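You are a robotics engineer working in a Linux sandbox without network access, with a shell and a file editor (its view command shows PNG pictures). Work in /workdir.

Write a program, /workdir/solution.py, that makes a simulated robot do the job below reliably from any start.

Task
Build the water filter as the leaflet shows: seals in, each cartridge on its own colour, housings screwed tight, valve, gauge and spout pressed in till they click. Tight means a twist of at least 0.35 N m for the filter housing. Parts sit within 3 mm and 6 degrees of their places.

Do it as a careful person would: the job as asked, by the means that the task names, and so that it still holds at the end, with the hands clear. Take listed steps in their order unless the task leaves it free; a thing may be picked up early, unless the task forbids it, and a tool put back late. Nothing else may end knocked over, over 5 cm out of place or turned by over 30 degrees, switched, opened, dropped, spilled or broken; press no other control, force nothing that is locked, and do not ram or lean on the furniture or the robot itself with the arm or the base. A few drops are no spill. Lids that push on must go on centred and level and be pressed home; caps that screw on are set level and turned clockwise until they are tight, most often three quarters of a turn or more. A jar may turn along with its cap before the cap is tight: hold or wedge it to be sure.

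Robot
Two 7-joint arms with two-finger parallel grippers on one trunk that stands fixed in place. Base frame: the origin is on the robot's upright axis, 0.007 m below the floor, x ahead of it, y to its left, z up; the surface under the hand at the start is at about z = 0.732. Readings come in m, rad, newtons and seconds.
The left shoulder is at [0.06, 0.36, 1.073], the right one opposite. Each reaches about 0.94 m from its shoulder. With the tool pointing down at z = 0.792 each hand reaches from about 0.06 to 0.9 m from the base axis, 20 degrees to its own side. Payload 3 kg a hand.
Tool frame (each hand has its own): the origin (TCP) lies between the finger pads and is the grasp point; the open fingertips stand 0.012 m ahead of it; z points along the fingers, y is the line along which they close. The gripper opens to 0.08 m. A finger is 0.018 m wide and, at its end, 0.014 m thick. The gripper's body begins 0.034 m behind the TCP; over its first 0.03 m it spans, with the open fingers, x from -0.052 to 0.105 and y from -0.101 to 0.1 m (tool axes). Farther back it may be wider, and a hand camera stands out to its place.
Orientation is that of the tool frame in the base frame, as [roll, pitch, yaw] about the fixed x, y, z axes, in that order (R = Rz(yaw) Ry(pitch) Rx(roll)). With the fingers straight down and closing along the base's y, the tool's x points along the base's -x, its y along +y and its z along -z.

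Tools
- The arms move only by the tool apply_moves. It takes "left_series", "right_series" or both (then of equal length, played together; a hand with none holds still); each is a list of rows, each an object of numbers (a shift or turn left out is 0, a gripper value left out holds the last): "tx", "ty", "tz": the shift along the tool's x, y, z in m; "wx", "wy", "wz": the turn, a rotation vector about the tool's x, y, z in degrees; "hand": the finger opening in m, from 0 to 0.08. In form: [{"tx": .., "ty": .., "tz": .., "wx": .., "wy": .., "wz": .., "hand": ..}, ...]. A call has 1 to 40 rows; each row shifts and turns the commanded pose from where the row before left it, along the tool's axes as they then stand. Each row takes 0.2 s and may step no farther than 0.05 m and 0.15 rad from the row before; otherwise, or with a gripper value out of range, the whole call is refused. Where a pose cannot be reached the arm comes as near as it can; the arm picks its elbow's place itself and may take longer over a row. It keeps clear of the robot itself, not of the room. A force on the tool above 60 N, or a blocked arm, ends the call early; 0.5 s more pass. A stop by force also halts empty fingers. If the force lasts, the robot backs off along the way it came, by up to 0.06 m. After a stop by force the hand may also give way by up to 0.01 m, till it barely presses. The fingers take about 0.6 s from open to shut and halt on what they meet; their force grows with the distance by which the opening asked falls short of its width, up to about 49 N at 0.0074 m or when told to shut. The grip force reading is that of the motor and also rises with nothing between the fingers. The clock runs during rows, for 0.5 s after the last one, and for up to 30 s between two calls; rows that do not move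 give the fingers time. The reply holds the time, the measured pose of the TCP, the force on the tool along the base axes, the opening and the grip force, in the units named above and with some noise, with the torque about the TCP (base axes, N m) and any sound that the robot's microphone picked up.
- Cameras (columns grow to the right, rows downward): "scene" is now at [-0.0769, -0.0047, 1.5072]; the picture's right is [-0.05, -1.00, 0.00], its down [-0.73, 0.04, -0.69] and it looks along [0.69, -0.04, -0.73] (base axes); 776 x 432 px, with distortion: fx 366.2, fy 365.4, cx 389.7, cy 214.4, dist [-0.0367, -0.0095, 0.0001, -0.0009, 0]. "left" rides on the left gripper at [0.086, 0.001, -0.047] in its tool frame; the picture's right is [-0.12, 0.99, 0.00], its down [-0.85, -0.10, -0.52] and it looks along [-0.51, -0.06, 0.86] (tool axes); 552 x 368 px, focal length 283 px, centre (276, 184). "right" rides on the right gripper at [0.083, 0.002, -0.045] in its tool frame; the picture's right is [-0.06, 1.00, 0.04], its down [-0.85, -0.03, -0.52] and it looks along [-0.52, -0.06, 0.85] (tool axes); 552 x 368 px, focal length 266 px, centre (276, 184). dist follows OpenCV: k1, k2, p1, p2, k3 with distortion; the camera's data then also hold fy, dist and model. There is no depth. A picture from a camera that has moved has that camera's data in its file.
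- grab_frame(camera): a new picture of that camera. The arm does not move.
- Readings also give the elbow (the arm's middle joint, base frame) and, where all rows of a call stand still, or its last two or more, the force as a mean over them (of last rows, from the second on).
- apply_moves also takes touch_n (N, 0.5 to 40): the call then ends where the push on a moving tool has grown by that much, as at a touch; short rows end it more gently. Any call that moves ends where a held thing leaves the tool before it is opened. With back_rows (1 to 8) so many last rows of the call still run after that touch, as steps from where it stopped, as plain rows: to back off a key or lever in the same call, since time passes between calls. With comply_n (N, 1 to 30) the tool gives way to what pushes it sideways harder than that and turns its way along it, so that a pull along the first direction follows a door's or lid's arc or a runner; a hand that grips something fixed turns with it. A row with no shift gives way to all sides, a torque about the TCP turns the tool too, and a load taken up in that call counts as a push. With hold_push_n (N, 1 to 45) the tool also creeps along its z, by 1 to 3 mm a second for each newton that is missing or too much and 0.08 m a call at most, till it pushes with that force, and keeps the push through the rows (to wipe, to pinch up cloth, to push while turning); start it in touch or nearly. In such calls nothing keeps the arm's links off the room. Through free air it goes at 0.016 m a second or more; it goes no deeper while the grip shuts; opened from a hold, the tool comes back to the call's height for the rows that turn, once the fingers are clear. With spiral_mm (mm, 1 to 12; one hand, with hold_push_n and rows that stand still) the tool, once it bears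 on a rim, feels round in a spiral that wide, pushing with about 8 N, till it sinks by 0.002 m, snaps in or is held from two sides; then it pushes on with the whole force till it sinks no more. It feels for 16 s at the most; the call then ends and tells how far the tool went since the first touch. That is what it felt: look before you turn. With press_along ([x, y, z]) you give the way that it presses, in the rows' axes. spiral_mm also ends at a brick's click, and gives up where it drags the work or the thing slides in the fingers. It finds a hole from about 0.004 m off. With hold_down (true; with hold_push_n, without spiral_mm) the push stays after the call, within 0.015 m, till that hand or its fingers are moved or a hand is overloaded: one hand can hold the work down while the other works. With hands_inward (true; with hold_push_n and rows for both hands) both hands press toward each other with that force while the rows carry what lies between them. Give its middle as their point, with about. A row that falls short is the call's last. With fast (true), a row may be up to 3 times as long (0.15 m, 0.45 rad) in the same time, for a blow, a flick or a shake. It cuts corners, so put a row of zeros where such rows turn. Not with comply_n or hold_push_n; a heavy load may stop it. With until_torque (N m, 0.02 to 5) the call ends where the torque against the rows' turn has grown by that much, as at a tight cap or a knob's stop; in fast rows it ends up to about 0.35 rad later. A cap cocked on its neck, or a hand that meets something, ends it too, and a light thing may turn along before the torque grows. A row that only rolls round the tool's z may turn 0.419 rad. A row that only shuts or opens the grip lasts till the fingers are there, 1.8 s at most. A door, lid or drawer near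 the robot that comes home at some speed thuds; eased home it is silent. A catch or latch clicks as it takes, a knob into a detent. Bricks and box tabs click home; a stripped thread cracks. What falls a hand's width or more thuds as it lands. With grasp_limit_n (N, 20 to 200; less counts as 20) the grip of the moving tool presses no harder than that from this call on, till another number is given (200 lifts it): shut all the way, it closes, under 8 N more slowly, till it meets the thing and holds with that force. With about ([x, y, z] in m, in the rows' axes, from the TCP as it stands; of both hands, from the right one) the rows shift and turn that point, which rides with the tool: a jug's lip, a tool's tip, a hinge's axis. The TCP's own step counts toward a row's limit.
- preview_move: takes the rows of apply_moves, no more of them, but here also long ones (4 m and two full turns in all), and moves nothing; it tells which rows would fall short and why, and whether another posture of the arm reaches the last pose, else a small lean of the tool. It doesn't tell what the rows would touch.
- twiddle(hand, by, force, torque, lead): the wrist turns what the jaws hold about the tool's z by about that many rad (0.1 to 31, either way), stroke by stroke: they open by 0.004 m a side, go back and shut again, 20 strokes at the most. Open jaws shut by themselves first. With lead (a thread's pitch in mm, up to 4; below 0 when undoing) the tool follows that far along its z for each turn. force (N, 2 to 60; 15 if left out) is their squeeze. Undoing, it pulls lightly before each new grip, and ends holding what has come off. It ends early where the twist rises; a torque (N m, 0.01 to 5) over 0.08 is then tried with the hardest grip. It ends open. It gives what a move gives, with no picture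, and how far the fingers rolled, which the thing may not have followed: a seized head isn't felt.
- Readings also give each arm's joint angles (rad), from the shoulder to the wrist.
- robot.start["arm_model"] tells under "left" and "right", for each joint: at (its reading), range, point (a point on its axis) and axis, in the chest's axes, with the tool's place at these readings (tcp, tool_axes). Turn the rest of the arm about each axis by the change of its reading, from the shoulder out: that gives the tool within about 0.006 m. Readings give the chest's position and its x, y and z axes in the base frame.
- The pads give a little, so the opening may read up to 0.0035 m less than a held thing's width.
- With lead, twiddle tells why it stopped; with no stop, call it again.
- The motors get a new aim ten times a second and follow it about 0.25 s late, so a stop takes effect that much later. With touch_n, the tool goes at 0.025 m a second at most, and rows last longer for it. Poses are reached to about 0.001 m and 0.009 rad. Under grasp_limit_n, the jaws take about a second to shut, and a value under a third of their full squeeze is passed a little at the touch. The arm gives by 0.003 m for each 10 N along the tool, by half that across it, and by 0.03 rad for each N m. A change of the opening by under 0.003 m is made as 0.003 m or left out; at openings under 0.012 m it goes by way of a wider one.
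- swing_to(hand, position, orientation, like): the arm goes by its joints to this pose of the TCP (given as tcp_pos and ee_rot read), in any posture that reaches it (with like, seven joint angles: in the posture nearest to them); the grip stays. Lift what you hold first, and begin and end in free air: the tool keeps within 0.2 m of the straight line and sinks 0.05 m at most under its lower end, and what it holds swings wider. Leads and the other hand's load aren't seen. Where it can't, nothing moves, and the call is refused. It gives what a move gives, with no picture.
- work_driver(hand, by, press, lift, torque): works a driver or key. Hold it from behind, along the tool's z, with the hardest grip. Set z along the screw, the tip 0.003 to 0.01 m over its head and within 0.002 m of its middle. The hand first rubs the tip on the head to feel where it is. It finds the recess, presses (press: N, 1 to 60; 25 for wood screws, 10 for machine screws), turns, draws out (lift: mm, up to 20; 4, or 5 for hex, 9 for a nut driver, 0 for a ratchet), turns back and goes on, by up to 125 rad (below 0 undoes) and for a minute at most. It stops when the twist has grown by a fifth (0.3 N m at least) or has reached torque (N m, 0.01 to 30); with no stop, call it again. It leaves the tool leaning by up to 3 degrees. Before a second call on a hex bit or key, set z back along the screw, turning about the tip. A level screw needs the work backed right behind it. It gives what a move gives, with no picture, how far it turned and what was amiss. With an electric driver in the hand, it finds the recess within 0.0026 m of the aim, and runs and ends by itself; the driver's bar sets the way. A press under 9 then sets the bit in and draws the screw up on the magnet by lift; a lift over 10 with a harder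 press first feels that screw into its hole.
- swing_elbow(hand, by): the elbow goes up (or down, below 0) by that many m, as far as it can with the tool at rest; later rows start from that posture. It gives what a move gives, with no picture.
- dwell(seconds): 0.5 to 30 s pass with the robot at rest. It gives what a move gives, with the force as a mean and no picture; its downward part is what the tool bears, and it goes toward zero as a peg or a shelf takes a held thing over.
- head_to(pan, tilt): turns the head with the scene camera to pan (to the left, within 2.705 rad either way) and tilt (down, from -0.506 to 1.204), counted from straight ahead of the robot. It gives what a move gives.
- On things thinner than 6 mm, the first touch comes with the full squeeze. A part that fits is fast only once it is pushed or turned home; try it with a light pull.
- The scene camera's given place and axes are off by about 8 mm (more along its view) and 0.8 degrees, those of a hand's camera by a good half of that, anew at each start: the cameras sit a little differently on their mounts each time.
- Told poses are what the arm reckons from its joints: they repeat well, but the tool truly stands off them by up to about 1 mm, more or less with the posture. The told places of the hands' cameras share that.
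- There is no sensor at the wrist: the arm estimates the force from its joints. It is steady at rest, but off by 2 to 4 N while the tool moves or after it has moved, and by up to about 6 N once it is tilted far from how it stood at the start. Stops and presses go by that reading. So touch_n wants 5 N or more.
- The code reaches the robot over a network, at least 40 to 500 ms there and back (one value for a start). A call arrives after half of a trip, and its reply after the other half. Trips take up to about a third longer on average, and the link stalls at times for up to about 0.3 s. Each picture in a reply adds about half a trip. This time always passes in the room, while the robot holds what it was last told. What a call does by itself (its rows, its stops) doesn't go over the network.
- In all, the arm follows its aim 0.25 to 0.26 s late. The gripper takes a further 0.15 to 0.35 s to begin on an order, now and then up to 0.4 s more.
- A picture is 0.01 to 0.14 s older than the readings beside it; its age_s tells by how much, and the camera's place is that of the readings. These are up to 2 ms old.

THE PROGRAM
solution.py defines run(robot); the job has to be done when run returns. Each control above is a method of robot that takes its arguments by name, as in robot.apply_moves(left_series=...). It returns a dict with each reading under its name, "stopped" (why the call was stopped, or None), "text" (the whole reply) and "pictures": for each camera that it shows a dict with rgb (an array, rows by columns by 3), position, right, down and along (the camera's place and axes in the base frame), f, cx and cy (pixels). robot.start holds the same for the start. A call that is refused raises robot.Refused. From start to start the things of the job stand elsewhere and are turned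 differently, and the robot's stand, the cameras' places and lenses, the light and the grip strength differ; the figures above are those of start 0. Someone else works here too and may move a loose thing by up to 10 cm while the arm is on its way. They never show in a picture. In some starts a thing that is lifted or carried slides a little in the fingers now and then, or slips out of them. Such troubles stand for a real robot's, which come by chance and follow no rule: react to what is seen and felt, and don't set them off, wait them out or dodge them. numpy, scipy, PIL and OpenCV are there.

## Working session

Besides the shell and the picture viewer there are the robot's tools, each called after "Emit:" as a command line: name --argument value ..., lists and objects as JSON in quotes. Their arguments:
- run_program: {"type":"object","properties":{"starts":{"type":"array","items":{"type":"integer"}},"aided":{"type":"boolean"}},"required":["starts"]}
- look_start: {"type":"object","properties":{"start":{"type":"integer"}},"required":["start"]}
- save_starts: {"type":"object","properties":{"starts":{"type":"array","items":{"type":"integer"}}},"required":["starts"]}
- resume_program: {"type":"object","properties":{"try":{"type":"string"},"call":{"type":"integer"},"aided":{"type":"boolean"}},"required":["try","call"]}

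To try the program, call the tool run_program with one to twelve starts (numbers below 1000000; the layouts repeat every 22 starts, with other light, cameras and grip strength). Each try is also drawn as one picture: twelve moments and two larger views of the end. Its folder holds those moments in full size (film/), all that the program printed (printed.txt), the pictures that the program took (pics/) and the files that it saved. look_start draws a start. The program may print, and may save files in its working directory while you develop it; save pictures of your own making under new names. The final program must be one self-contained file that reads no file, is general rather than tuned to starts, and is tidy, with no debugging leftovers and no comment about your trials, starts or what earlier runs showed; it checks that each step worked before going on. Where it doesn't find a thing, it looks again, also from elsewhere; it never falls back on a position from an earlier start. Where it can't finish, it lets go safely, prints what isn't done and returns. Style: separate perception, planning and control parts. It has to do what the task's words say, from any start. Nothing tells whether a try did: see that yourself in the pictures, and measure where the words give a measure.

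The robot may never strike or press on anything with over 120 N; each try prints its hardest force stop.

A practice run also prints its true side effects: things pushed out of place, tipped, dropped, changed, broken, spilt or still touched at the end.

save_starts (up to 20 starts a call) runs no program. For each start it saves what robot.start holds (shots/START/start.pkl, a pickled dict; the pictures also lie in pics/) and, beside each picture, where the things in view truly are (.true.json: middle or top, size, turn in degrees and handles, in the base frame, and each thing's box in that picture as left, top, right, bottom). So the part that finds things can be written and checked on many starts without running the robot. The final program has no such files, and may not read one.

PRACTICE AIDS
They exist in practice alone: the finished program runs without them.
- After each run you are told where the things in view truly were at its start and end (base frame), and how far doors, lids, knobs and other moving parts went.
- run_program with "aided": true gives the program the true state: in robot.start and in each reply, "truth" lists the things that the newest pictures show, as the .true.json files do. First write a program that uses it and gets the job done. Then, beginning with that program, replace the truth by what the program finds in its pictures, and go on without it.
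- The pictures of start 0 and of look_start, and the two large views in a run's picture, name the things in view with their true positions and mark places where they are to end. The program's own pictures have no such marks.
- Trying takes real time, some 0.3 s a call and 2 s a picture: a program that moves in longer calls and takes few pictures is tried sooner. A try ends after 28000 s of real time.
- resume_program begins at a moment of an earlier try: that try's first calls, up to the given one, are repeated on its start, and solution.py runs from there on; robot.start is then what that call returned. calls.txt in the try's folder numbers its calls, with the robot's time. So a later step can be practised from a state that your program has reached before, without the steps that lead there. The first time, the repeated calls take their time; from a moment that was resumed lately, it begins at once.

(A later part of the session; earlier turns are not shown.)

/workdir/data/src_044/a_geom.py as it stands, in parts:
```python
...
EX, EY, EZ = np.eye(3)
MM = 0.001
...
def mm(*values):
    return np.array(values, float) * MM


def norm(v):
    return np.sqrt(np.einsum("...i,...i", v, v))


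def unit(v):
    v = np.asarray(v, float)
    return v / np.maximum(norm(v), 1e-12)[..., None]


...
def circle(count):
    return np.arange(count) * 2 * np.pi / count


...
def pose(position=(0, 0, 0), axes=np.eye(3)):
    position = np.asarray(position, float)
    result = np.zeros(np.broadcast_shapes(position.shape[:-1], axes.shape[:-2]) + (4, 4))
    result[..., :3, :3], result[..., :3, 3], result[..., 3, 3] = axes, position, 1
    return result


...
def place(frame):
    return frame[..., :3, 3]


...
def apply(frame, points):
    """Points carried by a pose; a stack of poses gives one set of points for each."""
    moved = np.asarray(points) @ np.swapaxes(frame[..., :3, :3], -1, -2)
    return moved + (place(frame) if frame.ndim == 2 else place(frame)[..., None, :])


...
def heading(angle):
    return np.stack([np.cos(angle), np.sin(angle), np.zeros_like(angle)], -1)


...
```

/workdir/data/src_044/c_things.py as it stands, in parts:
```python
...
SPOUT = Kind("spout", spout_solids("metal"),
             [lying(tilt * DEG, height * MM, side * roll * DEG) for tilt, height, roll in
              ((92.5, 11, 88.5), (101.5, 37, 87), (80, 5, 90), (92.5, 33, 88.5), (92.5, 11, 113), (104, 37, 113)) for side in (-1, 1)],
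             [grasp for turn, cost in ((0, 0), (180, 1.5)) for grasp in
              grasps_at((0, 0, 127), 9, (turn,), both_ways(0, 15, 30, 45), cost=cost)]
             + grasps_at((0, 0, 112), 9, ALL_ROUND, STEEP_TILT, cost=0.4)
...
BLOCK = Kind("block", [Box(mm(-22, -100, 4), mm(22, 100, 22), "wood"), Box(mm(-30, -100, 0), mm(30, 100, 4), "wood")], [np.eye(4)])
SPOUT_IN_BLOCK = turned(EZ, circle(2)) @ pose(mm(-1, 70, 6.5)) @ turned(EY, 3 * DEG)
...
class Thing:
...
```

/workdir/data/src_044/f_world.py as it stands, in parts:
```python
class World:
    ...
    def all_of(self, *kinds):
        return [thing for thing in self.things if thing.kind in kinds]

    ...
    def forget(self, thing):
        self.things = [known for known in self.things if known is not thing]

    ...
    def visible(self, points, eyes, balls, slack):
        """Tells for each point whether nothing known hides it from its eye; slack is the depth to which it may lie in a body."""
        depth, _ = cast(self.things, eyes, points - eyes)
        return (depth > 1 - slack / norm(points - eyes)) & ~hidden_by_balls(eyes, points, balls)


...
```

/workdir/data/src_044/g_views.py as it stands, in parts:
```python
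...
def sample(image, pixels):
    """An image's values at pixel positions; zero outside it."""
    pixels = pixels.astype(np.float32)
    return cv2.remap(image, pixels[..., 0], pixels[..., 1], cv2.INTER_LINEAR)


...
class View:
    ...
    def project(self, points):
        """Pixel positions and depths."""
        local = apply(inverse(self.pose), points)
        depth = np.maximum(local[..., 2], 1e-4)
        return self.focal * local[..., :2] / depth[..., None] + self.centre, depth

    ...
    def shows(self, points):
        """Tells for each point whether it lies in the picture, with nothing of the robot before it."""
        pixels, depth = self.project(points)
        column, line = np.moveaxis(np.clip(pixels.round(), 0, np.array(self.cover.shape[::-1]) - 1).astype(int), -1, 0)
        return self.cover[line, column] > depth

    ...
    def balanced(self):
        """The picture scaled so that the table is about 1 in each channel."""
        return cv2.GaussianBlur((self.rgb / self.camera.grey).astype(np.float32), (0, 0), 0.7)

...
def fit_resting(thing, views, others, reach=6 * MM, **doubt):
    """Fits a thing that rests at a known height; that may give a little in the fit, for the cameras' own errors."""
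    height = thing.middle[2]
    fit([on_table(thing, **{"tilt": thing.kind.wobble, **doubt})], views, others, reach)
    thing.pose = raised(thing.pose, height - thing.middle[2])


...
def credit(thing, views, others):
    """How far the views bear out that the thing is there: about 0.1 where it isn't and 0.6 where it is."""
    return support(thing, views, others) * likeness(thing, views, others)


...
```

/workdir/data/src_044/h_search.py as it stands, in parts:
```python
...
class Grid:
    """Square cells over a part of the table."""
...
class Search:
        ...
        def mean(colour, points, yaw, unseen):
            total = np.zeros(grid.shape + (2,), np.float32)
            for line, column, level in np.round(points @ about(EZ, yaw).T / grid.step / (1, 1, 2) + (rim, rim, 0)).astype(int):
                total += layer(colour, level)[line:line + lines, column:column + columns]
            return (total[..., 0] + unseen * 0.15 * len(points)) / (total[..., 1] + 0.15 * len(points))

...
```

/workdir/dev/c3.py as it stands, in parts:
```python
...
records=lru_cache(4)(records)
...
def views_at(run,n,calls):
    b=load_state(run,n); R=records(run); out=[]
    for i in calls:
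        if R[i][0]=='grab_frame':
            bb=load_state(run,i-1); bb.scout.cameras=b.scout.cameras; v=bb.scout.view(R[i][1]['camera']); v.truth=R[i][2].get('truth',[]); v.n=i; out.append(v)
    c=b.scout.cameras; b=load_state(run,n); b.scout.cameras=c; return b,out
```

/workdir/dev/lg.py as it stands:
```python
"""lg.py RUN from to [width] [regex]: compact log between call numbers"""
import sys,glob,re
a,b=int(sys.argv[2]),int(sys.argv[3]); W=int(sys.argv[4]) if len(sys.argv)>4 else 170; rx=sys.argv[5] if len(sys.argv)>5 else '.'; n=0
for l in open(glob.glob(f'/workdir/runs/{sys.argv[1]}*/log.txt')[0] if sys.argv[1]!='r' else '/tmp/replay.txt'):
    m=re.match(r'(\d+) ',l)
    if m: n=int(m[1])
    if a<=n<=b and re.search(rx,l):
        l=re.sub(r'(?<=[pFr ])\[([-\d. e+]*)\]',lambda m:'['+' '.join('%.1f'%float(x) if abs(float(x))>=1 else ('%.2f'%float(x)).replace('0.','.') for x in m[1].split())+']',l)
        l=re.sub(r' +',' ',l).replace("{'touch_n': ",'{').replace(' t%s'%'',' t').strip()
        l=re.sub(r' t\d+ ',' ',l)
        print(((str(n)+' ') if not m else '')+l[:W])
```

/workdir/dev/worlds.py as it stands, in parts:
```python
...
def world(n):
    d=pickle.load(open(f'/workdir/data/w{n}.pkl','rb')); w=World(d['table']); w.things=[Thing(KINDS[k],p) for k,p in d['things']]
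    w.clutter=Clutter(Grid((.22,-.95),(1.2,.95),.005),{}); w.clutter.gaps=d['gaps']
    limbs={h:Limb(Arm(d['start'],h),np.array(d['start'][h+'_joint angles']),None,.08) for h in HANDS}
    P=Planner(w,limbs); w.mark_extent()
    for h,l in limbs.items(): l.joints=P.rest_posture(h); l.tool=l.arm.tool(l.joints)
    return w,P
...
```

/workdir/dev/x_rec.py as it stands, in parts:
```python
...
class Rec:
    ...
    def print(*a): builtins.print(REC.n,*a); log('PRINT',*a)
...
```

View /workdir/dev/b.png

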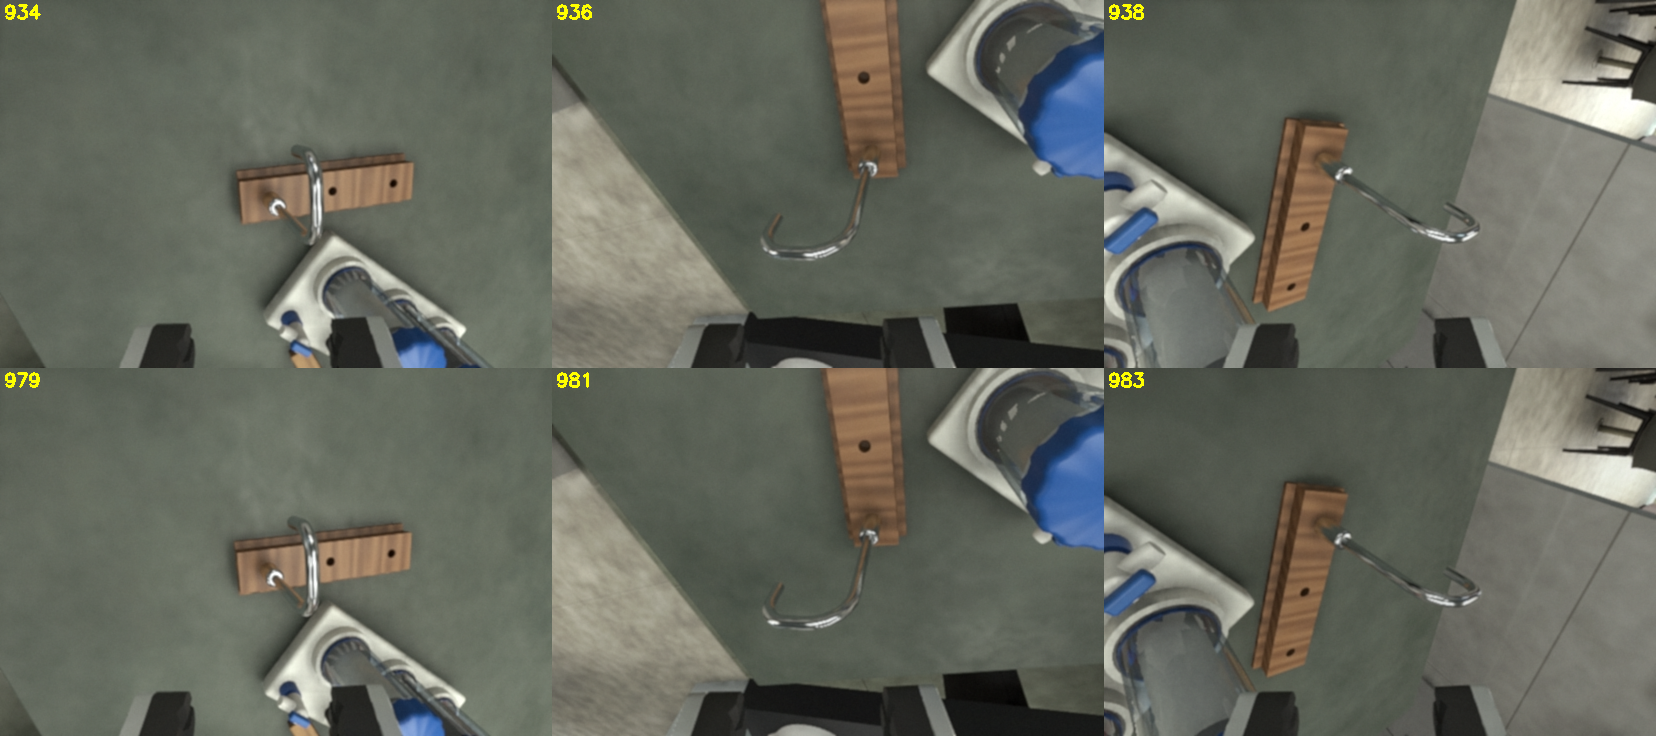

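View /workdir/dev/a.png

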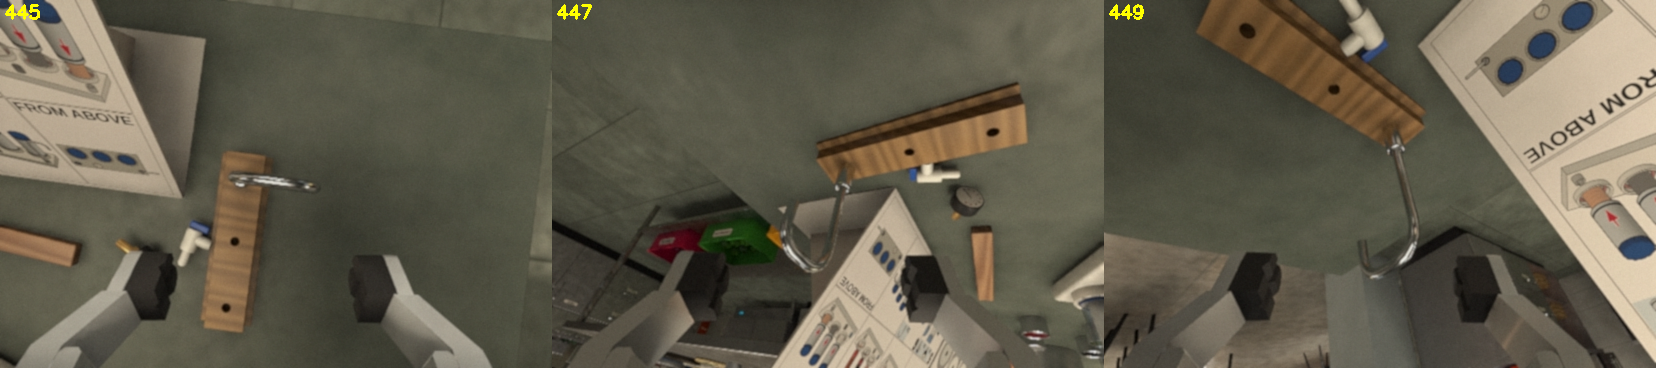

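```bash
cd /workdir && cat src/g_views.py
```

```text
# ======================================================================================
# Perception
# ======================================================================================

OPPONENT = np.array([[0.2, 0.2, 0.2], [0.9, -0.9, 0], [-0.45, -0.45, 0.9]], np.float32)


def ramp(values, low, high):
    return np.clip((values - low) / (high - low), 0, 1)


def sample(image, pixels):
    """An image's values at pixel positions; zero outside it."""
    pixels = pixels.astype(np.float32)
    return cv2.remap(image, pixels[..., 0], pixels[..., 1], cv2.INTER_LINEAR)


def backdrop(light, plain):
    """The table's brightness across a picture, followed smoothly from its usual value over the plain pixels."""
    values, level = light[::6, ::6], 0.0
    for tolerance, blur in ((0.4, 40), (0.25, 20), (0.15, 10)):
        weight = (plain[::6, ::6] * np.exp(-((values - level) / tolerance) ** 2)).astype(np.float32)
        level = level + ndimage.gaussian_filter(weight * (values - level), blur) / (ndimage.gaussian_filter(weight, blur) + 0.04)
    return cv2.resize(level, light.shape[::-1])


def camera_pose(picture):
    return pose_from_axes(picture["position"], [picture["right"], picture["down"], picture["along"]])


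@dataclass(eq=False)
class Camera:
    """A hand's camera: its told pose on the tool, its true pose in the told one, and the table's colour as it sees it."""
    mount: np.ndarray
    pose: np.ndarray = field(default_factory=lambda: np.eye(4))
    grey: np.ndarray = None


class View:
    """A picture with its camera's geometry and the parts of it that the robot covers."""

    def __init__(self, picture, camera, balls):
        self.picture, self.camera, self.balls = picture, camera, balls
        self.rgb, self.told = picture["rgb"], camera_pose(picture)
        self.focal, self.centre = picture["f"], np.array([picture["cx"], picture["cy"]]) - 0.5
        self.lens = np.array([[self.focal, 0, self.centre[0]], [0, self.focal, self.centre[1]], [0, 0, 1]])

    @property
    def pose(self):
        return self.told @ self.camera.pose

    def project(self, points):
        """Pixel positions and depths."""
        local = apply(inverse(self.pose), points)
        depth = np.maximum(local[..., 2], 1e-4)
        return self.focal * local[..., :2] / depth[..., None] + self.centre, depth

    @cached_property
    def cover(self):
        """The depth at which the robot blocks each pixel."""
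        cover = np.full(self.rgb.shape[:2], 9.0, np.float32)
        pixels, depths = self.project(self.balls[:, :3])
        for index in np.argsort(-depths):
            if depths[index] > max(1.3 * self.balls[index, 3], 0.03):
                slant = np.hypot(1, norm(pixels[index] - self.centre) / self.focal)
                radius = self.focal * (self.balls[index, 3] + 3 * MM) / depths[index] * min(slant, 1.4)
                cv2.circle(cover, tuple(int(value) for value in pixels[index]), int(radius), float(depths[index]), -1)
        cover[:3], cover[-3:], cover[:, :3], cover[:, -3:] = 0, 0, 0, 0
        return cover

    def shows(self, points):
        """Tells for each point whether it lies in the picture, with nothing of the robot before it."""
        pixels, depth = self.project(points)
        column, line = np.moveaxis(np.clip(pixels.round(), 0, np.array(self.cover.shape[::-1]) - 1).astype(int), -1, 0)
        return self.cover[line, column] > depth

    @cached_property
    def balanced(self):
        """The picture scaled so that the table is about 1 in each channel."""
        return cv2.GaussianBlur((self.rgb / self.camera.grey).astype(np.float32), (0, 0), 0.7)

    @cached_property
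    def tone(self):
        return self.balanced @ OPPONENT.T

    @cached_property
    def colours(self):
        """For each colour, how much each pixel looks like it."""
        red, green, blue = np.moveaxis(np.log(self.balanced + 0.08), -1, 0)
        warm, cool, light = red - green, blue - green, np.log(self.balanced.mean(-1) + 0.02)
        chroma = np.hypot(warm, cool)
        reddish = ramp(np.minimum(warm, warm + cool), 0.2, 0.55)
        rough = cv2.morphologyEx(light, cv2.MORPH_GRADIENT, np.ones((3, 3)))
        light = light - backdrop(light, (chroma < 0.08) & (rough < 0.12))
        white = ramp(chroma, 0.3, 0.15) * ramp(light, 0.03, 0.55)
        shaded = ramp(chroma, 0.25, 0.15) * ramp(light, -0.45, -0.2) * ramp(cv2.blur(warm, (3, 3)), 0.025, 0.075)
        return {"table": ramp(chroma, 0.16, 0.08) * ramp(np.abs(light + 0.1), 0.5, 0.35) * ramp(rough, 0.25, 0.15),
                "white": np.maximum(white, 0.45 * shaded),
                "paper": cv2.morphologyEx(white, cv2.MORPH_CLOSE, np.ones((15, 15))),
                "black": ramp(chroma, 0.4, 0.2) * ramp(light, -0.08, -0.7),
                "blue": ramp(cool - warm, 0.25, 0.7),
                "clear": ramp(cool - warm, 0.03, 0.13),
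                "red": reddish,
                "orange": ramp(warm - cool, 0.6, 1.0) * ramp(warm, 0.28, 0.4) * (1 - reddish),
                "wood": ramp(np.minimum(warm, -cool), 0.05, 0.16) * ramp(warm - cool, 1.1, 0.8),
                "brass": ramp(-cool, 0.1, 0.35) * ramp(warm, 0, 0.1),
                "metal": ramp(chroma, 0.3, 0.15) * ramp(rough, 0.15, 0.5)}

    def flattened(self, image, grid, height):
        """An image of this view laid onto a level grid."""
        local = inverse(self.pose)[:3] @ np.array([[0, grid.step, grid.low[0]], [grid.step, 0, grid.low[1]], [0, 0, height], [0, 0, 1]])
        flat = cv2.warpPerspective(image, self.lens @ local, grid.shape[::-1], flags=cv2.INTER_LINEAR | cv2.WARP_INVERSE_MAP)
        lines, columns = np.ogrid[:grid.shape[0], :grid.shape[1]]
        flat[local[2, 0] * columns + local[2, 1] * lines + local[2, 2] < 0.02] = 0
        return flat

    def rays(self, columns, lines):
        """The rays through pixels, each as long as it takes to reach a depth of one."""
        local = np.stack([columns - self.centre[0], lines - self.centre[1], np.full(lines.shape, self.focal)], -1)
        return local.reshape(-1, 3) @ self.pose[:3, :3].T / self.focal

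    def scene(self, things, stride=4):
        """For each pixel the depth of the known thing that it shows, and the number of that thing's colour."""
        lines, columns = np.mgrid[:self.rgb.shape[0]:stride, :self.rgb.shape[1]:stride] + (stride - 1) / 2
        depth, colours = (values.reshape(lines.shape).repeat(stride, 0).repeat(stride, 1)[:self.rgb.shape[0], :self.rgb.shape[1]]
                          for values in cast(things, place(self.pose), self.rays(columns, lines)))
        return np.minimum(depth, self.cover).astype(np.float32), colours.astype(np.uint8)

    def pixels_of(self, thing, others):
        """Evenly spread pixels at which the thing should show: their lines and columns, and the colours due there."""
        corners = self.project(apply(thing.pose, thing.kind.corners))[0]
        low, high = np.clip([corners.min(0), corners.max(0)], 0, self.cover.shape[::-1]).astype(int)
        stride = max(1, int(np.sqrt(np.prod(high - low) / 900)))
        lines, columns = np.mgrid[low[1]:high[1]:stride, low[0]:high[0]:stride].reshape(2, -1)
        eye, rays = place(self.pose), self.rays(columns, lines)
        depth, colours = cast([thing], eye, rays, thing)
        shown = np.nonzero(depth < self.cover[lines, columns])[0]
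        shown = shown[depth[shown] <= cast(others, eye, rays[shown], thing)[0]]
        return lines[shown], columns[shown], colours[shown], stride ** 2


@dataclass
class Outline:
    """Points on a thing's visible edges, with their tangents, the colours on both sides and the edges' own colours."""
    points: np.ndarray
    tangents: np.ndarray
    sides: np.ndarray
    colours: np.ndarray

    def __getitem__(self, chosen):
        return Outline(self.points[chosen], self.tangents[chosen], self.sides[chosen], self.colours[chosen])

    @property
    def changes(self):
        """How the tone should change across each edge."""
        return (TONES[self.sides[:, 0]] - TONES[self.sides[:, 1]]) @ OPPONENT.T


def outline(thing, eye, step, others=()):
    pieces = [solid.contour(apply(inverse(thing.pose), eye), step) for solid in thing.looks]
    points, tangents = map(np.vstack, zip(*pieces))
    points, tangents = apply(thing.pose, points), tangents @ thing.pose[:3, :3].T
    colours = np.repeat([COLOURS.index(solid.colour) for solid in thing.looks], [len(piece[0]) for piece in pieces])
    rays = points - eye
    across = 0.35 * MM * unit(np.cross(tangents, rays))
    depth, sides = cast({thing, *others}, eye, np.vstack([rays + across, rays - across]), thing)
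    visible = depth.reshape(2, -1).max(0) > 1 - 1.2 * MM / norm(rays)
    return Outline(points, tangents, sides.reshape(2, -1).T, colours)[visible]


@dataclass
class Match:
    """An outline's points with the edges that a view shows near them."""
    view: View
    thing: Thing
    points: np.ndarray
    edges: np.ndarray
    normals: np.ndarray
    lengths: np.ndarray
    strengths: np.ndarray
    colours: np.ndarray

    def errors(self):
        """By how many pixels each point misses its edge, and how that changes when the point moves."""
        pixels, depth = self.view.project(apply(self.thing.pose, self.points))
        outward = ((pixels - self.view.centre) * self.normals).sum(1)
        slopes = np.column_stack([self.view.focal * self.normals, -outward]) / depth[:, None]
        return ((pixels - self.edges) * self.normals).sum(1), slopes @ self.view.pose[:3, :3].T


def match(thing, view, reach, others):
    """Looks across a thing's outline, as far as the reach, for the edges that suit it best; None if it does not show."""
    eye = place(view.pose)
    scale = view.focal / norm(thing.middle - eye)
    if not view.shows(apply(thing.pose, thing.kind.balls[:, :3])).any():
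        return None
    step = max(3.5 / scale, thing.kind.reach / 30)
    line = outline(thing, eye, step, others)
    line = line[view.shows(line.points)]
    if len(line.points) < 6:
        return None
    pixels, _ = view.project(line.points)
    along = view.project(line.points + step * line.tangents)[0] - pixels
    lengths, along = norm(along), unit(along)
    normals = along[:, ::-1] * (1, -1)
    window = np.clip(reach * scale, 1.5, 30)
    offsets = np.arange(-np.ceil(2 * window) - 2, np.ceil(2 * window) + 3) / 2
    strip = pixels[:, None] + offsets[:, None] * normals[:, None]
    profile = sum(sample(view.tone, strip + side * along[:, None]) for side in (-1, 0, 1)) / 3
    change = profile[:, 2:] - profile[:, :-2]
    size = norm(change)
    suits = np.einsum("nsc,nc->ns", unit(change), unit(line.changes))
    shady = 0.5 if thing.kind.mark.colour == "white" else 0.15
    suits = np.where(norm(line.changes)[:, None] > 0.1, shady + (1 - shady) * ramp(suits, 0.0, 0.8), 0.8)
    strength = (np.tanh(size / (profile[:, 1:-1, 0] + 0.25) / 0.09) * suits)[:, 1:-1]
    peaks = (size[:, 1:-1] >= size[:, 2:]) & (size[:, 1:-1] >= size[:, :-2])
    best = (peaks * strength * np.exp(-(offsets[2:-2] / window) ** 2)).argmax(1)
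    rows = np.arange(len(best))
    before, at, after = (size[rows, best + shift] for shift in range(3))
    offset = offsets[best + 2] + 0.5 * np.clip(0.5 * (before - after) / np.minimum(before - 2 * at + after, -1e-9), -1, 1)
    return Match(view, thing, apply(inverse(thing.pose), line.points), pixels + offset[:, None] * normals, normals, lengths,
                 (peaks * strength)[rows, best], line.colours)


class Unknown:
    """A thing or a camera whose pose is in doubt: by so much along and about the given axes."""

    def __init__(self, owner, shifts, turns, frame=None):
        self.owner, self.first, self.change = owner, owner.pose, np.zeros(6)
        self.doubt = np.concatenate([np.broadcast_to(shifts, 3) * MM, np.broadcast_to(turns, 3) * DEG])
        self.frame = frame if frame is not None else np.eye(4) if isinstance(owner, Camera) else pose(owner.middle)

    def slopes(self, found, slopes):
        """How a match's errors change with this pose."""
        if self.owner is found.thing:
            frame, sign = self.frame @ pose(self.change[:3]), 1
        else:
            frame, sign = found.view.told, -(self.owner is found.view.camera)
        levers = apply(found.thing.pose, found.points) - place(frame)
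        return sign * np.hstack([slopes @ frame[:3, :3], np.cross(levers, slopes) @ frame[:3, :3]])

    def changed(self, change):
        return self.frame @ pose(change[..., :3], rotation(change[..., 3:])) @ inverse(self.frame) @ self.first

    def move(self, step):
        self.change += step
        self.owner.pose = self.changed(self.change)


def on_table(thing, shift=8.0, turn=10.0, height=0.7, tilt=0.1):
    return Unknown(thing, (shift, shift, height), (tilt, tilt, turn))


def fit(unknowns, views, others, reach=6 * MM):
    """Moves things and cameras till the things' outlines lie on the edges in the views."""
    things = [unknown.owner for unknown in unknowns if isinstance(unknown.owner, Thing)]
    stiffness = np.concatenate([unknown.doubt for unknown in unknowns]) ** -2
    for window in np.geomspace(reach, 1.0 * MM, 3 + int(2 * np.log(reach / MM))):
        matches = list(filter(None, (match(thing, view, window, [*things, *others]) for thing in things for view in views)))
        if not matches:
            return
        errors, slopes, weights, widths = [], [], [], []
        for found in matches:
            error, slope = found.errors()
            errors.append(error)
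            slopes.append(np.hstack([unknown.slopes(found, slope) for unknown in unknowns]))
            weights.append(found.strengths * found.lengths / (4 + found.lengths.sum() / 120))
            widths.append(np.full(len(error), 0.4 + 0.3 * window * found.view.focal / norm(found.thing.middle - place(found.view.pose))))
        errors, slopes, weights, widths = map(np.concatenate, (errors, slopes, weights, widths))
        change, step = np.concatenate([unknown.change for unknown in unknowns]), np.zeros(len(stiffness))
        for softness in (3, 2, 1.5, 1, 1, 1):
            weighted = slopes.T * (weights / (1 + ((errors + slopes @ step) / (softness * widths)) ** 2) ** 2)
            step = -np.linalg.solve(weighted @ slopes + np.diag(stiffness), weighted @ errors + stiffness * change)
        for unknown, part in zip(unknowns, step.reshape(-1, 6)):
            unknown.move(part)


def slide(thing, views, others, step, counts):
    """Shifts a thing by up to so many steps along each axis, to where its outline best parts the colours; tells how well."""
    shifts = step * (np.indices(2 * np.array(counts) + 1).reshape(3, -1, 1).T[0] - counts)[:, None]
    met, shown = np.zeros((2, len(shifts)))
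    for view in views:
        if view.shows(thing.middle):
            eye = place(view.pose)
            line = outline(thing, eye, thing.kind.reach / 8, others)
            line = line[line.sides[:, 0] != line.sides[:, 1]]
            if len(line.points):
                across = max(0.8 * step, norm(thing.middle - eye) / view.focal) * unit(np.cross(line.tangents, line.points - eye))
                one, two = (sample(view.tone, view.project(line.points + side * across + shifts)[0]) for side in (1, -1))
                change = np.einsum("snc,nc->sn", one - two, unit(line.changes)) / (one[..., 0] + two[..., 0] + 0.5)
                seen = view.shows(line.points + shifts)
                met, shown = met + (np.tanh(change / 0.07) * seen).sum(1), shown + seen.sum(1)
    scores = met / (shown + 60)
    thing.pose = shifted(thing.pose, shifts[scores.argmax(), 0])
    return max(scores.max(), 0)


def sheen(thing, frames, views, others, width):
    """For poses near a chrome thing's own, how well its outline parts streaky metal from a calmer background."""
    met, count, metal = np.zeros(len(frames)), 0, COLOURS.index("metal")
    steps, weights = width * mm(-3.6, -2.2, -0.8, 0.8, 2.2, 3.6), (0.3, 0.3, 1, -0.6, -0.4)
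    for view in views:
        eye = place(view.pose)
        line = outline(thing, eye, 5 * MM, others)
        line = line[((line.sides == metal).sum(1) == 1) & view.shows(line.points)]
        if len(line.points):
            outward = unit(np.cross(line.tangents, line.points - eye)) * np.where(line.sides[:, 1:] == metal, 1, -1)
            points = apply(frames @ inverse(thing.pose), np.vstack(line.points[:, None] + steps[:, None] * outward[:, None]))
            light = sample(np.log(view.tone[..., 0] + 0.1), view.project(points)[0]).reshape(len(frames), -1, len(steps))
            met, count = met + (np.tanh(np.abs(np.diff(light)) / 0.12) @ weights).sum(1), count + len(line.points)
    return met / (count + 40)


def fit_chrome(unknown, views, others):
    """Moves a held chrome thing to the pose with the best sheen, among ever closer random guesses.

    It counts as having slid between the pads only where that fits clearly better.
    """
    thing, random, best = unknown.owner, np.random.default_rng(0), np.zeros((1, 6))
    for scatter, width in ((1, 1.6), (0.35, 1.3), (0.14, 1), (0.05, 1)):
        seeds = np.vstack([best, np.zeros((5, 6))])
        guesses = np.vstack([best, random.choice(seeds, 3000) + scatter * random.standard_t(5, (3000, 6))])
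        frames, squares = unknown.changed(guesses * unknown.doubt), guesses ** 2
        scores = sheen(thing, frames, views, others, width) - 0.004 * squares.sum(1) - 0.04 * np.tanh(2 * squares[:, ::2].sum(1))
        best, thing.pose = guesses[np.argsort(-scores)[:25]], frames[scores.argmax()]


def fit_resting(thing, views, others, reach=6 * MM, **doubt):
    """Fits a thing that rests at a known height; that may give a little in the fit, for the cameras' own errors."""
    height = thing.middle[2]
    fit([on_table(thing, **{"tilt": thing.kind.wobble, **doubt})], views, others, reach)
    thing.pose = raised(thing.pose, height - thing.middle[2])


def in_view(thing, views, others):
    """Tells whether enough of a thing's outline should show in the views to judge by."""
    return sum(len(found.points) for found in filter(None, (match(thing, view, MM, others) for view in views))) > 15


def support(thing, views, others):
    """The share of a thing's outline, colour by colour, that lies on edges in the views; less if little of it shows."""
    shown, met, extent = np.zeros(len(COLOURS)), np.zeros(len(COLOURS)), 0.0
    for found in filter(None, (match(thing, view, 1.5 * MM, others) for view in views)):
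        scale = found.view.focal / norm(thing.middle - place(found.view.pose))
        close = np.exp(-0.5 * (found.errors()[0] / (0.6 + 0.2 * thing.kind.grain * scale)) ** 2)
        np.add.at(shown, found.colours, found.lengths)
        np.add.at(met, found.colours, found.lengths * found.strengths * close)
        extent += found.lengths.sum() / scale
    weights = np.sqrt(shown)
    return (weights * met / (shown + 3)).sum() / (weights.sum() + 1e-9) * np.tanh(extent / (3 * thing.kind.reach))


def likeness(thing, views, others):
    """How well the views show, colour by colour, the thing's colours where they are due."""
    shown, met = np.zeros((2, len(COLOURS)))
    for view in views:
        lines, columns, colours, area = view.pixels_of(thing, others)
        for colour in set(colours):
            values = view.colours[COLOURS[colour]][lines, columns][colours == colour]
            shown[colour] += area * len(values)
            met[colour] += area * ramp(values, 0, 0.5).sum()
    weights = shown ** 0.3
    return np.exp((weights * np.log((met + 2) / (shown + 4) + 0.05)).sum() / (weights.sum() + 1e-9)) - 0.05


def credit(thing, views, others):
    """How far the views bear out that the thing is there: about 0.1 where it isn't and 0.6 where it is."""
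    return support(thing, views, others) * likeness(thing, views, others)


def dial_turn(gauge, views):
    """By how much a gauge's needle and scale are turned from where its pose has them; None if they do not show clearly."""
    angles, scores = wrap(circle(360)), np.zeros(360)
    shifts = Grid(mm(-1.5, -1.5), mm(1.6, 1.6), 0.3 * MM).points(0).reshape(-1, 1, 1, 3)
    marks = apply(gauge.pose, apply(turned(EZ, angles), DIAL_MARKS) + shifts)
    for view in views:
        if view.shows(marks[0, ::30]).all() and angle_between(place(view.pose) - gauge.middle, gauge.pose[:3, 2]) < 55 * DEG:
            green = sample(view.balanced[..., 1], view.project(marks)[0].reshape(len(shifts), -1, 2))
            green = green.reshape(marks.shape[:-1]).mean(-1).min(0)
            scores += 1 - green / np.median(green)
    best = scores.argmax()
    rival = scores[np.abs(wrap(angles - angles[best])) > 15 * DEG].max()
    return angles[best] if scores[best] > 1.15 * rival + 0.01 else None


def table_colour(views, height):
    points = Grid((0.42, -0.4), (0.85, 0.35), 0.01).points(height).reshape(-1, 3)
    return np.median(np.vstack([view.rgb[tuple(view.project(points[view.shows(points)])[0].astype(int).T[::-1])] for view in views]), 0)
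```

```bash
cd /workdir && export OMP_NUM_THREADS=1 && cat > dev/t7.py <<'EOF'
exec(open('/workdir/dev/c3.py').read())
def shade(mouth, views, world):
    shifts = Grid(mm(-3, -3), mm(3.1, 3.1), 1 * MM).points(0).reshape(-1, 1, 3)
    points = mouth + shifts + np.vstack([radius * heading(circle(12)) for radius in mm(1, 3, 9)])
    out=[]
    for view in views:
        if view.shows(points).all() and unit(place(view.pose)-mouth)[2]>0.55 and world.visible(mouth[None], place(view.pose), view.balls, 5*MM):
            light = sample(view.balanced[..., 0], view.project(points)[0])
            out.append((light[:, :24].mean(1) / np.median(light[:, 24:], 1)).min())
    return out
for run in A:
    L=os.popen(f"python /workdir/dev/lg.py {run} 1 2000 60 'relocate spout'").read().split()
    R=records(run); n0=int(os.popen(f"python /workdir/dev/lg.py {run} 1 2000 60 '====='").read().split()[0])
    for n,calls in [(n0,range(1,n0))]+([(int(L[0]),[i for i in range(1,int(L[0])+1) if R[i][0]=='grab_frame'][-3:])] if L else []):
        b,V=views_at(run,n,calls); w=b.world
        if not w.all_of(BLOCK): continue
        bl=w.all_of(BLOCK)[0]
        ts=[t['centre'] for r in R[:60] if isinstance(r[2],dict) for t in r[2].get('truth',[]) if 'spout' in t['name']][0]
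        for s in w.all_of(SPOUT): w.forget(s)
        fit_resting(bl,V,w.things,4*MM)
        for f in bl.pose@SPOUT_IN_BLOCK:
            o=shade(apply(f,15.5*MM*EZ),V,w)
            print(run,n,'FULL ' if norm(apply(f,SPOUT.middle)-ts)<.02 else 'empty','%.2f'%np.median(o),np.round(o,2),'credit %.2f'%credit(Thing(SPOUT,f),V,w.things),flush=True)
EOF
python dev/t7.py $(cd runs; ls -d 044* 042_start78 042_start87) > /tmp/o1.txt 2>&1 & python dev/t7.py $(cd runs; ls -d 043* 042_start81 042_start72) > /tmp/o2.txt 2>&1; wait; cat /tmp/o1.txt /tmp/o2.txt | sort -k3,4 | cut -c1-120
```

```text
044_start101 49 FULL  0.73 [0.64 0.7  0.9  0.77] credit 0.28
043_start101 50 FULL  0.74 [0.63 0.69 0.88 0.79] credit 0.29
044_start104 53 FULL  0.74 [0.58 0.8  0.74] credit 0.25
044_start90 48 FULL  0.74 [0.74 0.65 0.89] credit 0.25
043_start107 52 FULL  0.75 [0.62 0.79 0.73 0.77] credit 0.22
043_start108 52 FULL  0.77 [0.69 0.88 0.76 0.78] credit 0.24
042_start72 623 FULL  0.78 [0.74 0.85 0.78] credit 0.40
042_start78 45 FULL  0.78 [0.85 0.78 0.74] credit 0.27
042_start87 50 FULL  0.79 [0.85 0.66 0.79] credit 0.23
043_start97 719 FULL  0.79 [0.79] credit 0.24
044_start101 590 FULL  0.79 [0.73 0.85] credit 0.20
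043_start105 48 FULL  0.80 [0.8  0.84 0.8 ] credit 0.36
043_start89 47 FULL  0.80 [0.8  0.85 0.8  1.1  0.8 ] credit 0.21
043_start97 50 FULL  0.80 [0.71 0.8  0.83] credit 0.18
042_start81 540 FULL  0.81 [0.68 0.81 0.91] credit 0.24
043_start106 50 FULL  0.81 [0.83 0.73 0.81] credit 0.22
043_start107 744 FULL  0.81 [0.76 0.81 0.89] credit 0.23
043_start92 704 FULL  0.81 [0.63 0.93 0.81] credit 0.32
044_start91 49 FULL  0.82 [0.75 0.93 0.82] credit 0.17
042_start72 51 FULL  0.83 [0.8  0.86 0.85 0.77] credit 0.31
044_start104 1022 FULL  0.83 [0.83 0.96 0.78] credit 0.29
044_start88 46 FULL  0.83 [0.83 0.78 0.84] credit 0.22
044_start95 50 FULL  0.83 [0.85 0.89 0.8  0.82] credit 0.29
042_start81 50 FULL  0.84 [0.79 0.93 0.8  0.84 0.97] credit 0.26
042_start87 574 FULL  0.84 [0.84 0.84 0.89] credit 0.26
044_start123 938 FULL  0.84 [0.77 0.92 0.84] credit 0.11
044_start91 753 FULL  0.85 [0.65 0.93 0.85] credit 0.16
044_start95 668 FULL  0.85 [0.88 0.82] credit 0.27
043_start101 549 FULL  0.86 [0.9  0.83] credit 0.26
043_start105 689 FULL  0.86 [0.8  0.93] credit 0.34
044_start123 49 FULL  0.86 [0.74 0.9  0.86 0.87] credit 0.14
044_start88 646 FULL  0.86 [0.78 0.86 0.87] credit 0.30
044_start96 52 FULL  0.86 [0.61 0.89 0.86] credit 0.33
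044_start96 806 FULL  0.86 [0.85 0.93 0.86] credit 0.26
042_start78 671 FULL  0.87 [0.77 0.89 0.87] credit 0.24
043_start108 720 FULL  0.87 [0.81 0.91 0.87] credit 0.22
043_start89 638 FULL  0.87 [0.87 0.73 0.91] credit 0.24
044_start90 449 FULL  0.87 [0.93 0.83 0.87] credit 0.16
043_start106 603 FULL  0.88 [0.73 0.88 0.88] credit 0.29
043_start92 51 FULL  0.89 [0.89 0.9  0.82] credit 0.32
043_start97 719 empty 0.19 [0.19] credit 0.02
044_start104 53 empty 0.19 [0.12 0.22 0.25 0.15] credit 0.01
043_start105 689 empty 0.20 [0.15 0.31 0.2 ] credit 0.01
043_start106 603 empty 0.22 [0.19 0.25] credit 0.00
042_start81 540 empty 0.23 [0.19 0.28] credit 0.00
044_start101 590 empty 0.24 [0.24 0.3  0.24] credit 0.02
044_start95 668 empty 0.24 [0.12 0.36] credit 0.02
043_start89 638 empty 0.26 [0.16 0.26 0.58] credit 0.01
044_start88 646 empty 0.26 [0.16 0.36] credit 0.00
044_start90 449 empty 0.26 [0.26 0.21 0.34] credit 0.00
042_start87 574 empty 0.27 [0.17 0.27 0.59] credit 0.00
043_start108 52 empty 0.27 [0.27 0.49 0.22] credit 0.00
044_start88 46 empty 0.27 [0.28 0.27] credit 0.01
042_start72 623 empty 0.29 [0.29] credit 0.00
043_start106 50 empty 0.29 [0.29 0.23 0.31] credit 0.00
043_start92 704 empty 0.29 [0.29] credit 0.00
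042_start81 50 empty 0.30 [0.21 0.3  0.21 0.37 0.4 ] credit 0.01
044_start95 50 empty 0.30 [0.31 0.31 0.21 0.3 ] credit 0.00
042_start72 51 empty 0.31 [0.31] credit 0.00
044_start96 52 empty 0.31 [0.31 0.22 0.34 0.3  0.5 ] credit 0.00
042_start87 50 empty 0.32 [0.32 0.3  0.34] credit 0.00
043_start105 48 empty 0.33 [0.41 0.23 0.33] credit 0.01
043_start101 549 empty 0.34 [0.34] credit 0.01
043_start107 744 empty 0.34 [0.17 0.39 0.34] credit 0.00
044_start90 48 empty 0.35 [0.31 0.34 0.45 0.36] credit 0.01
044_start91 753 empty 0.35 [0.27 0.43] credit 0.00
042_start78 45 empty 0.36 [0.35 0.36 0.34 0.37] credit 0.01
044_start96 806 empty 0.36 [0.36] credit 0.00
042_start78 671 empty 0.37 [0.3  0.43] credit 0.00
043_start92 51 empty 0.37 [0.4  0.37 0.44 0.32 0.32] credit 0.01
044_start104 1022 empty 0.38 [0.43 0.33] credit 0.01
044_start123 938 empty 0.39 [0.31 0.46] credit 0.00
043_start101 50 empty 0.42 [0.25 0.42 0.48 0.42 0.31] credit 0.01
044_start123 49 empty 0.43 [0.43 0.49 0.56 0.43 0.37] credit 0.00
044_start91 49 empty 0.43 [0.43 0.36 0.43] credit 0.01
044_start101 49 empty 0.44 [0.28 0.48 0.5  0.44 0.33] credit 0.01
043_start107 52 empty 0.45 [0.34 0.34 0.49 0.42 0.57 0.61] credit 0.00
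043_start89 47 empty 0.45 [0.77 0.55 0.46 0.3  0.28 0.28 0.45] credit 0.01
043_start108 720 empty 0.53 [0.19 0.86] credit 0.00
043_start97 50 empty 0.65 [0.65 0.31 0.86] credit 0.00
```

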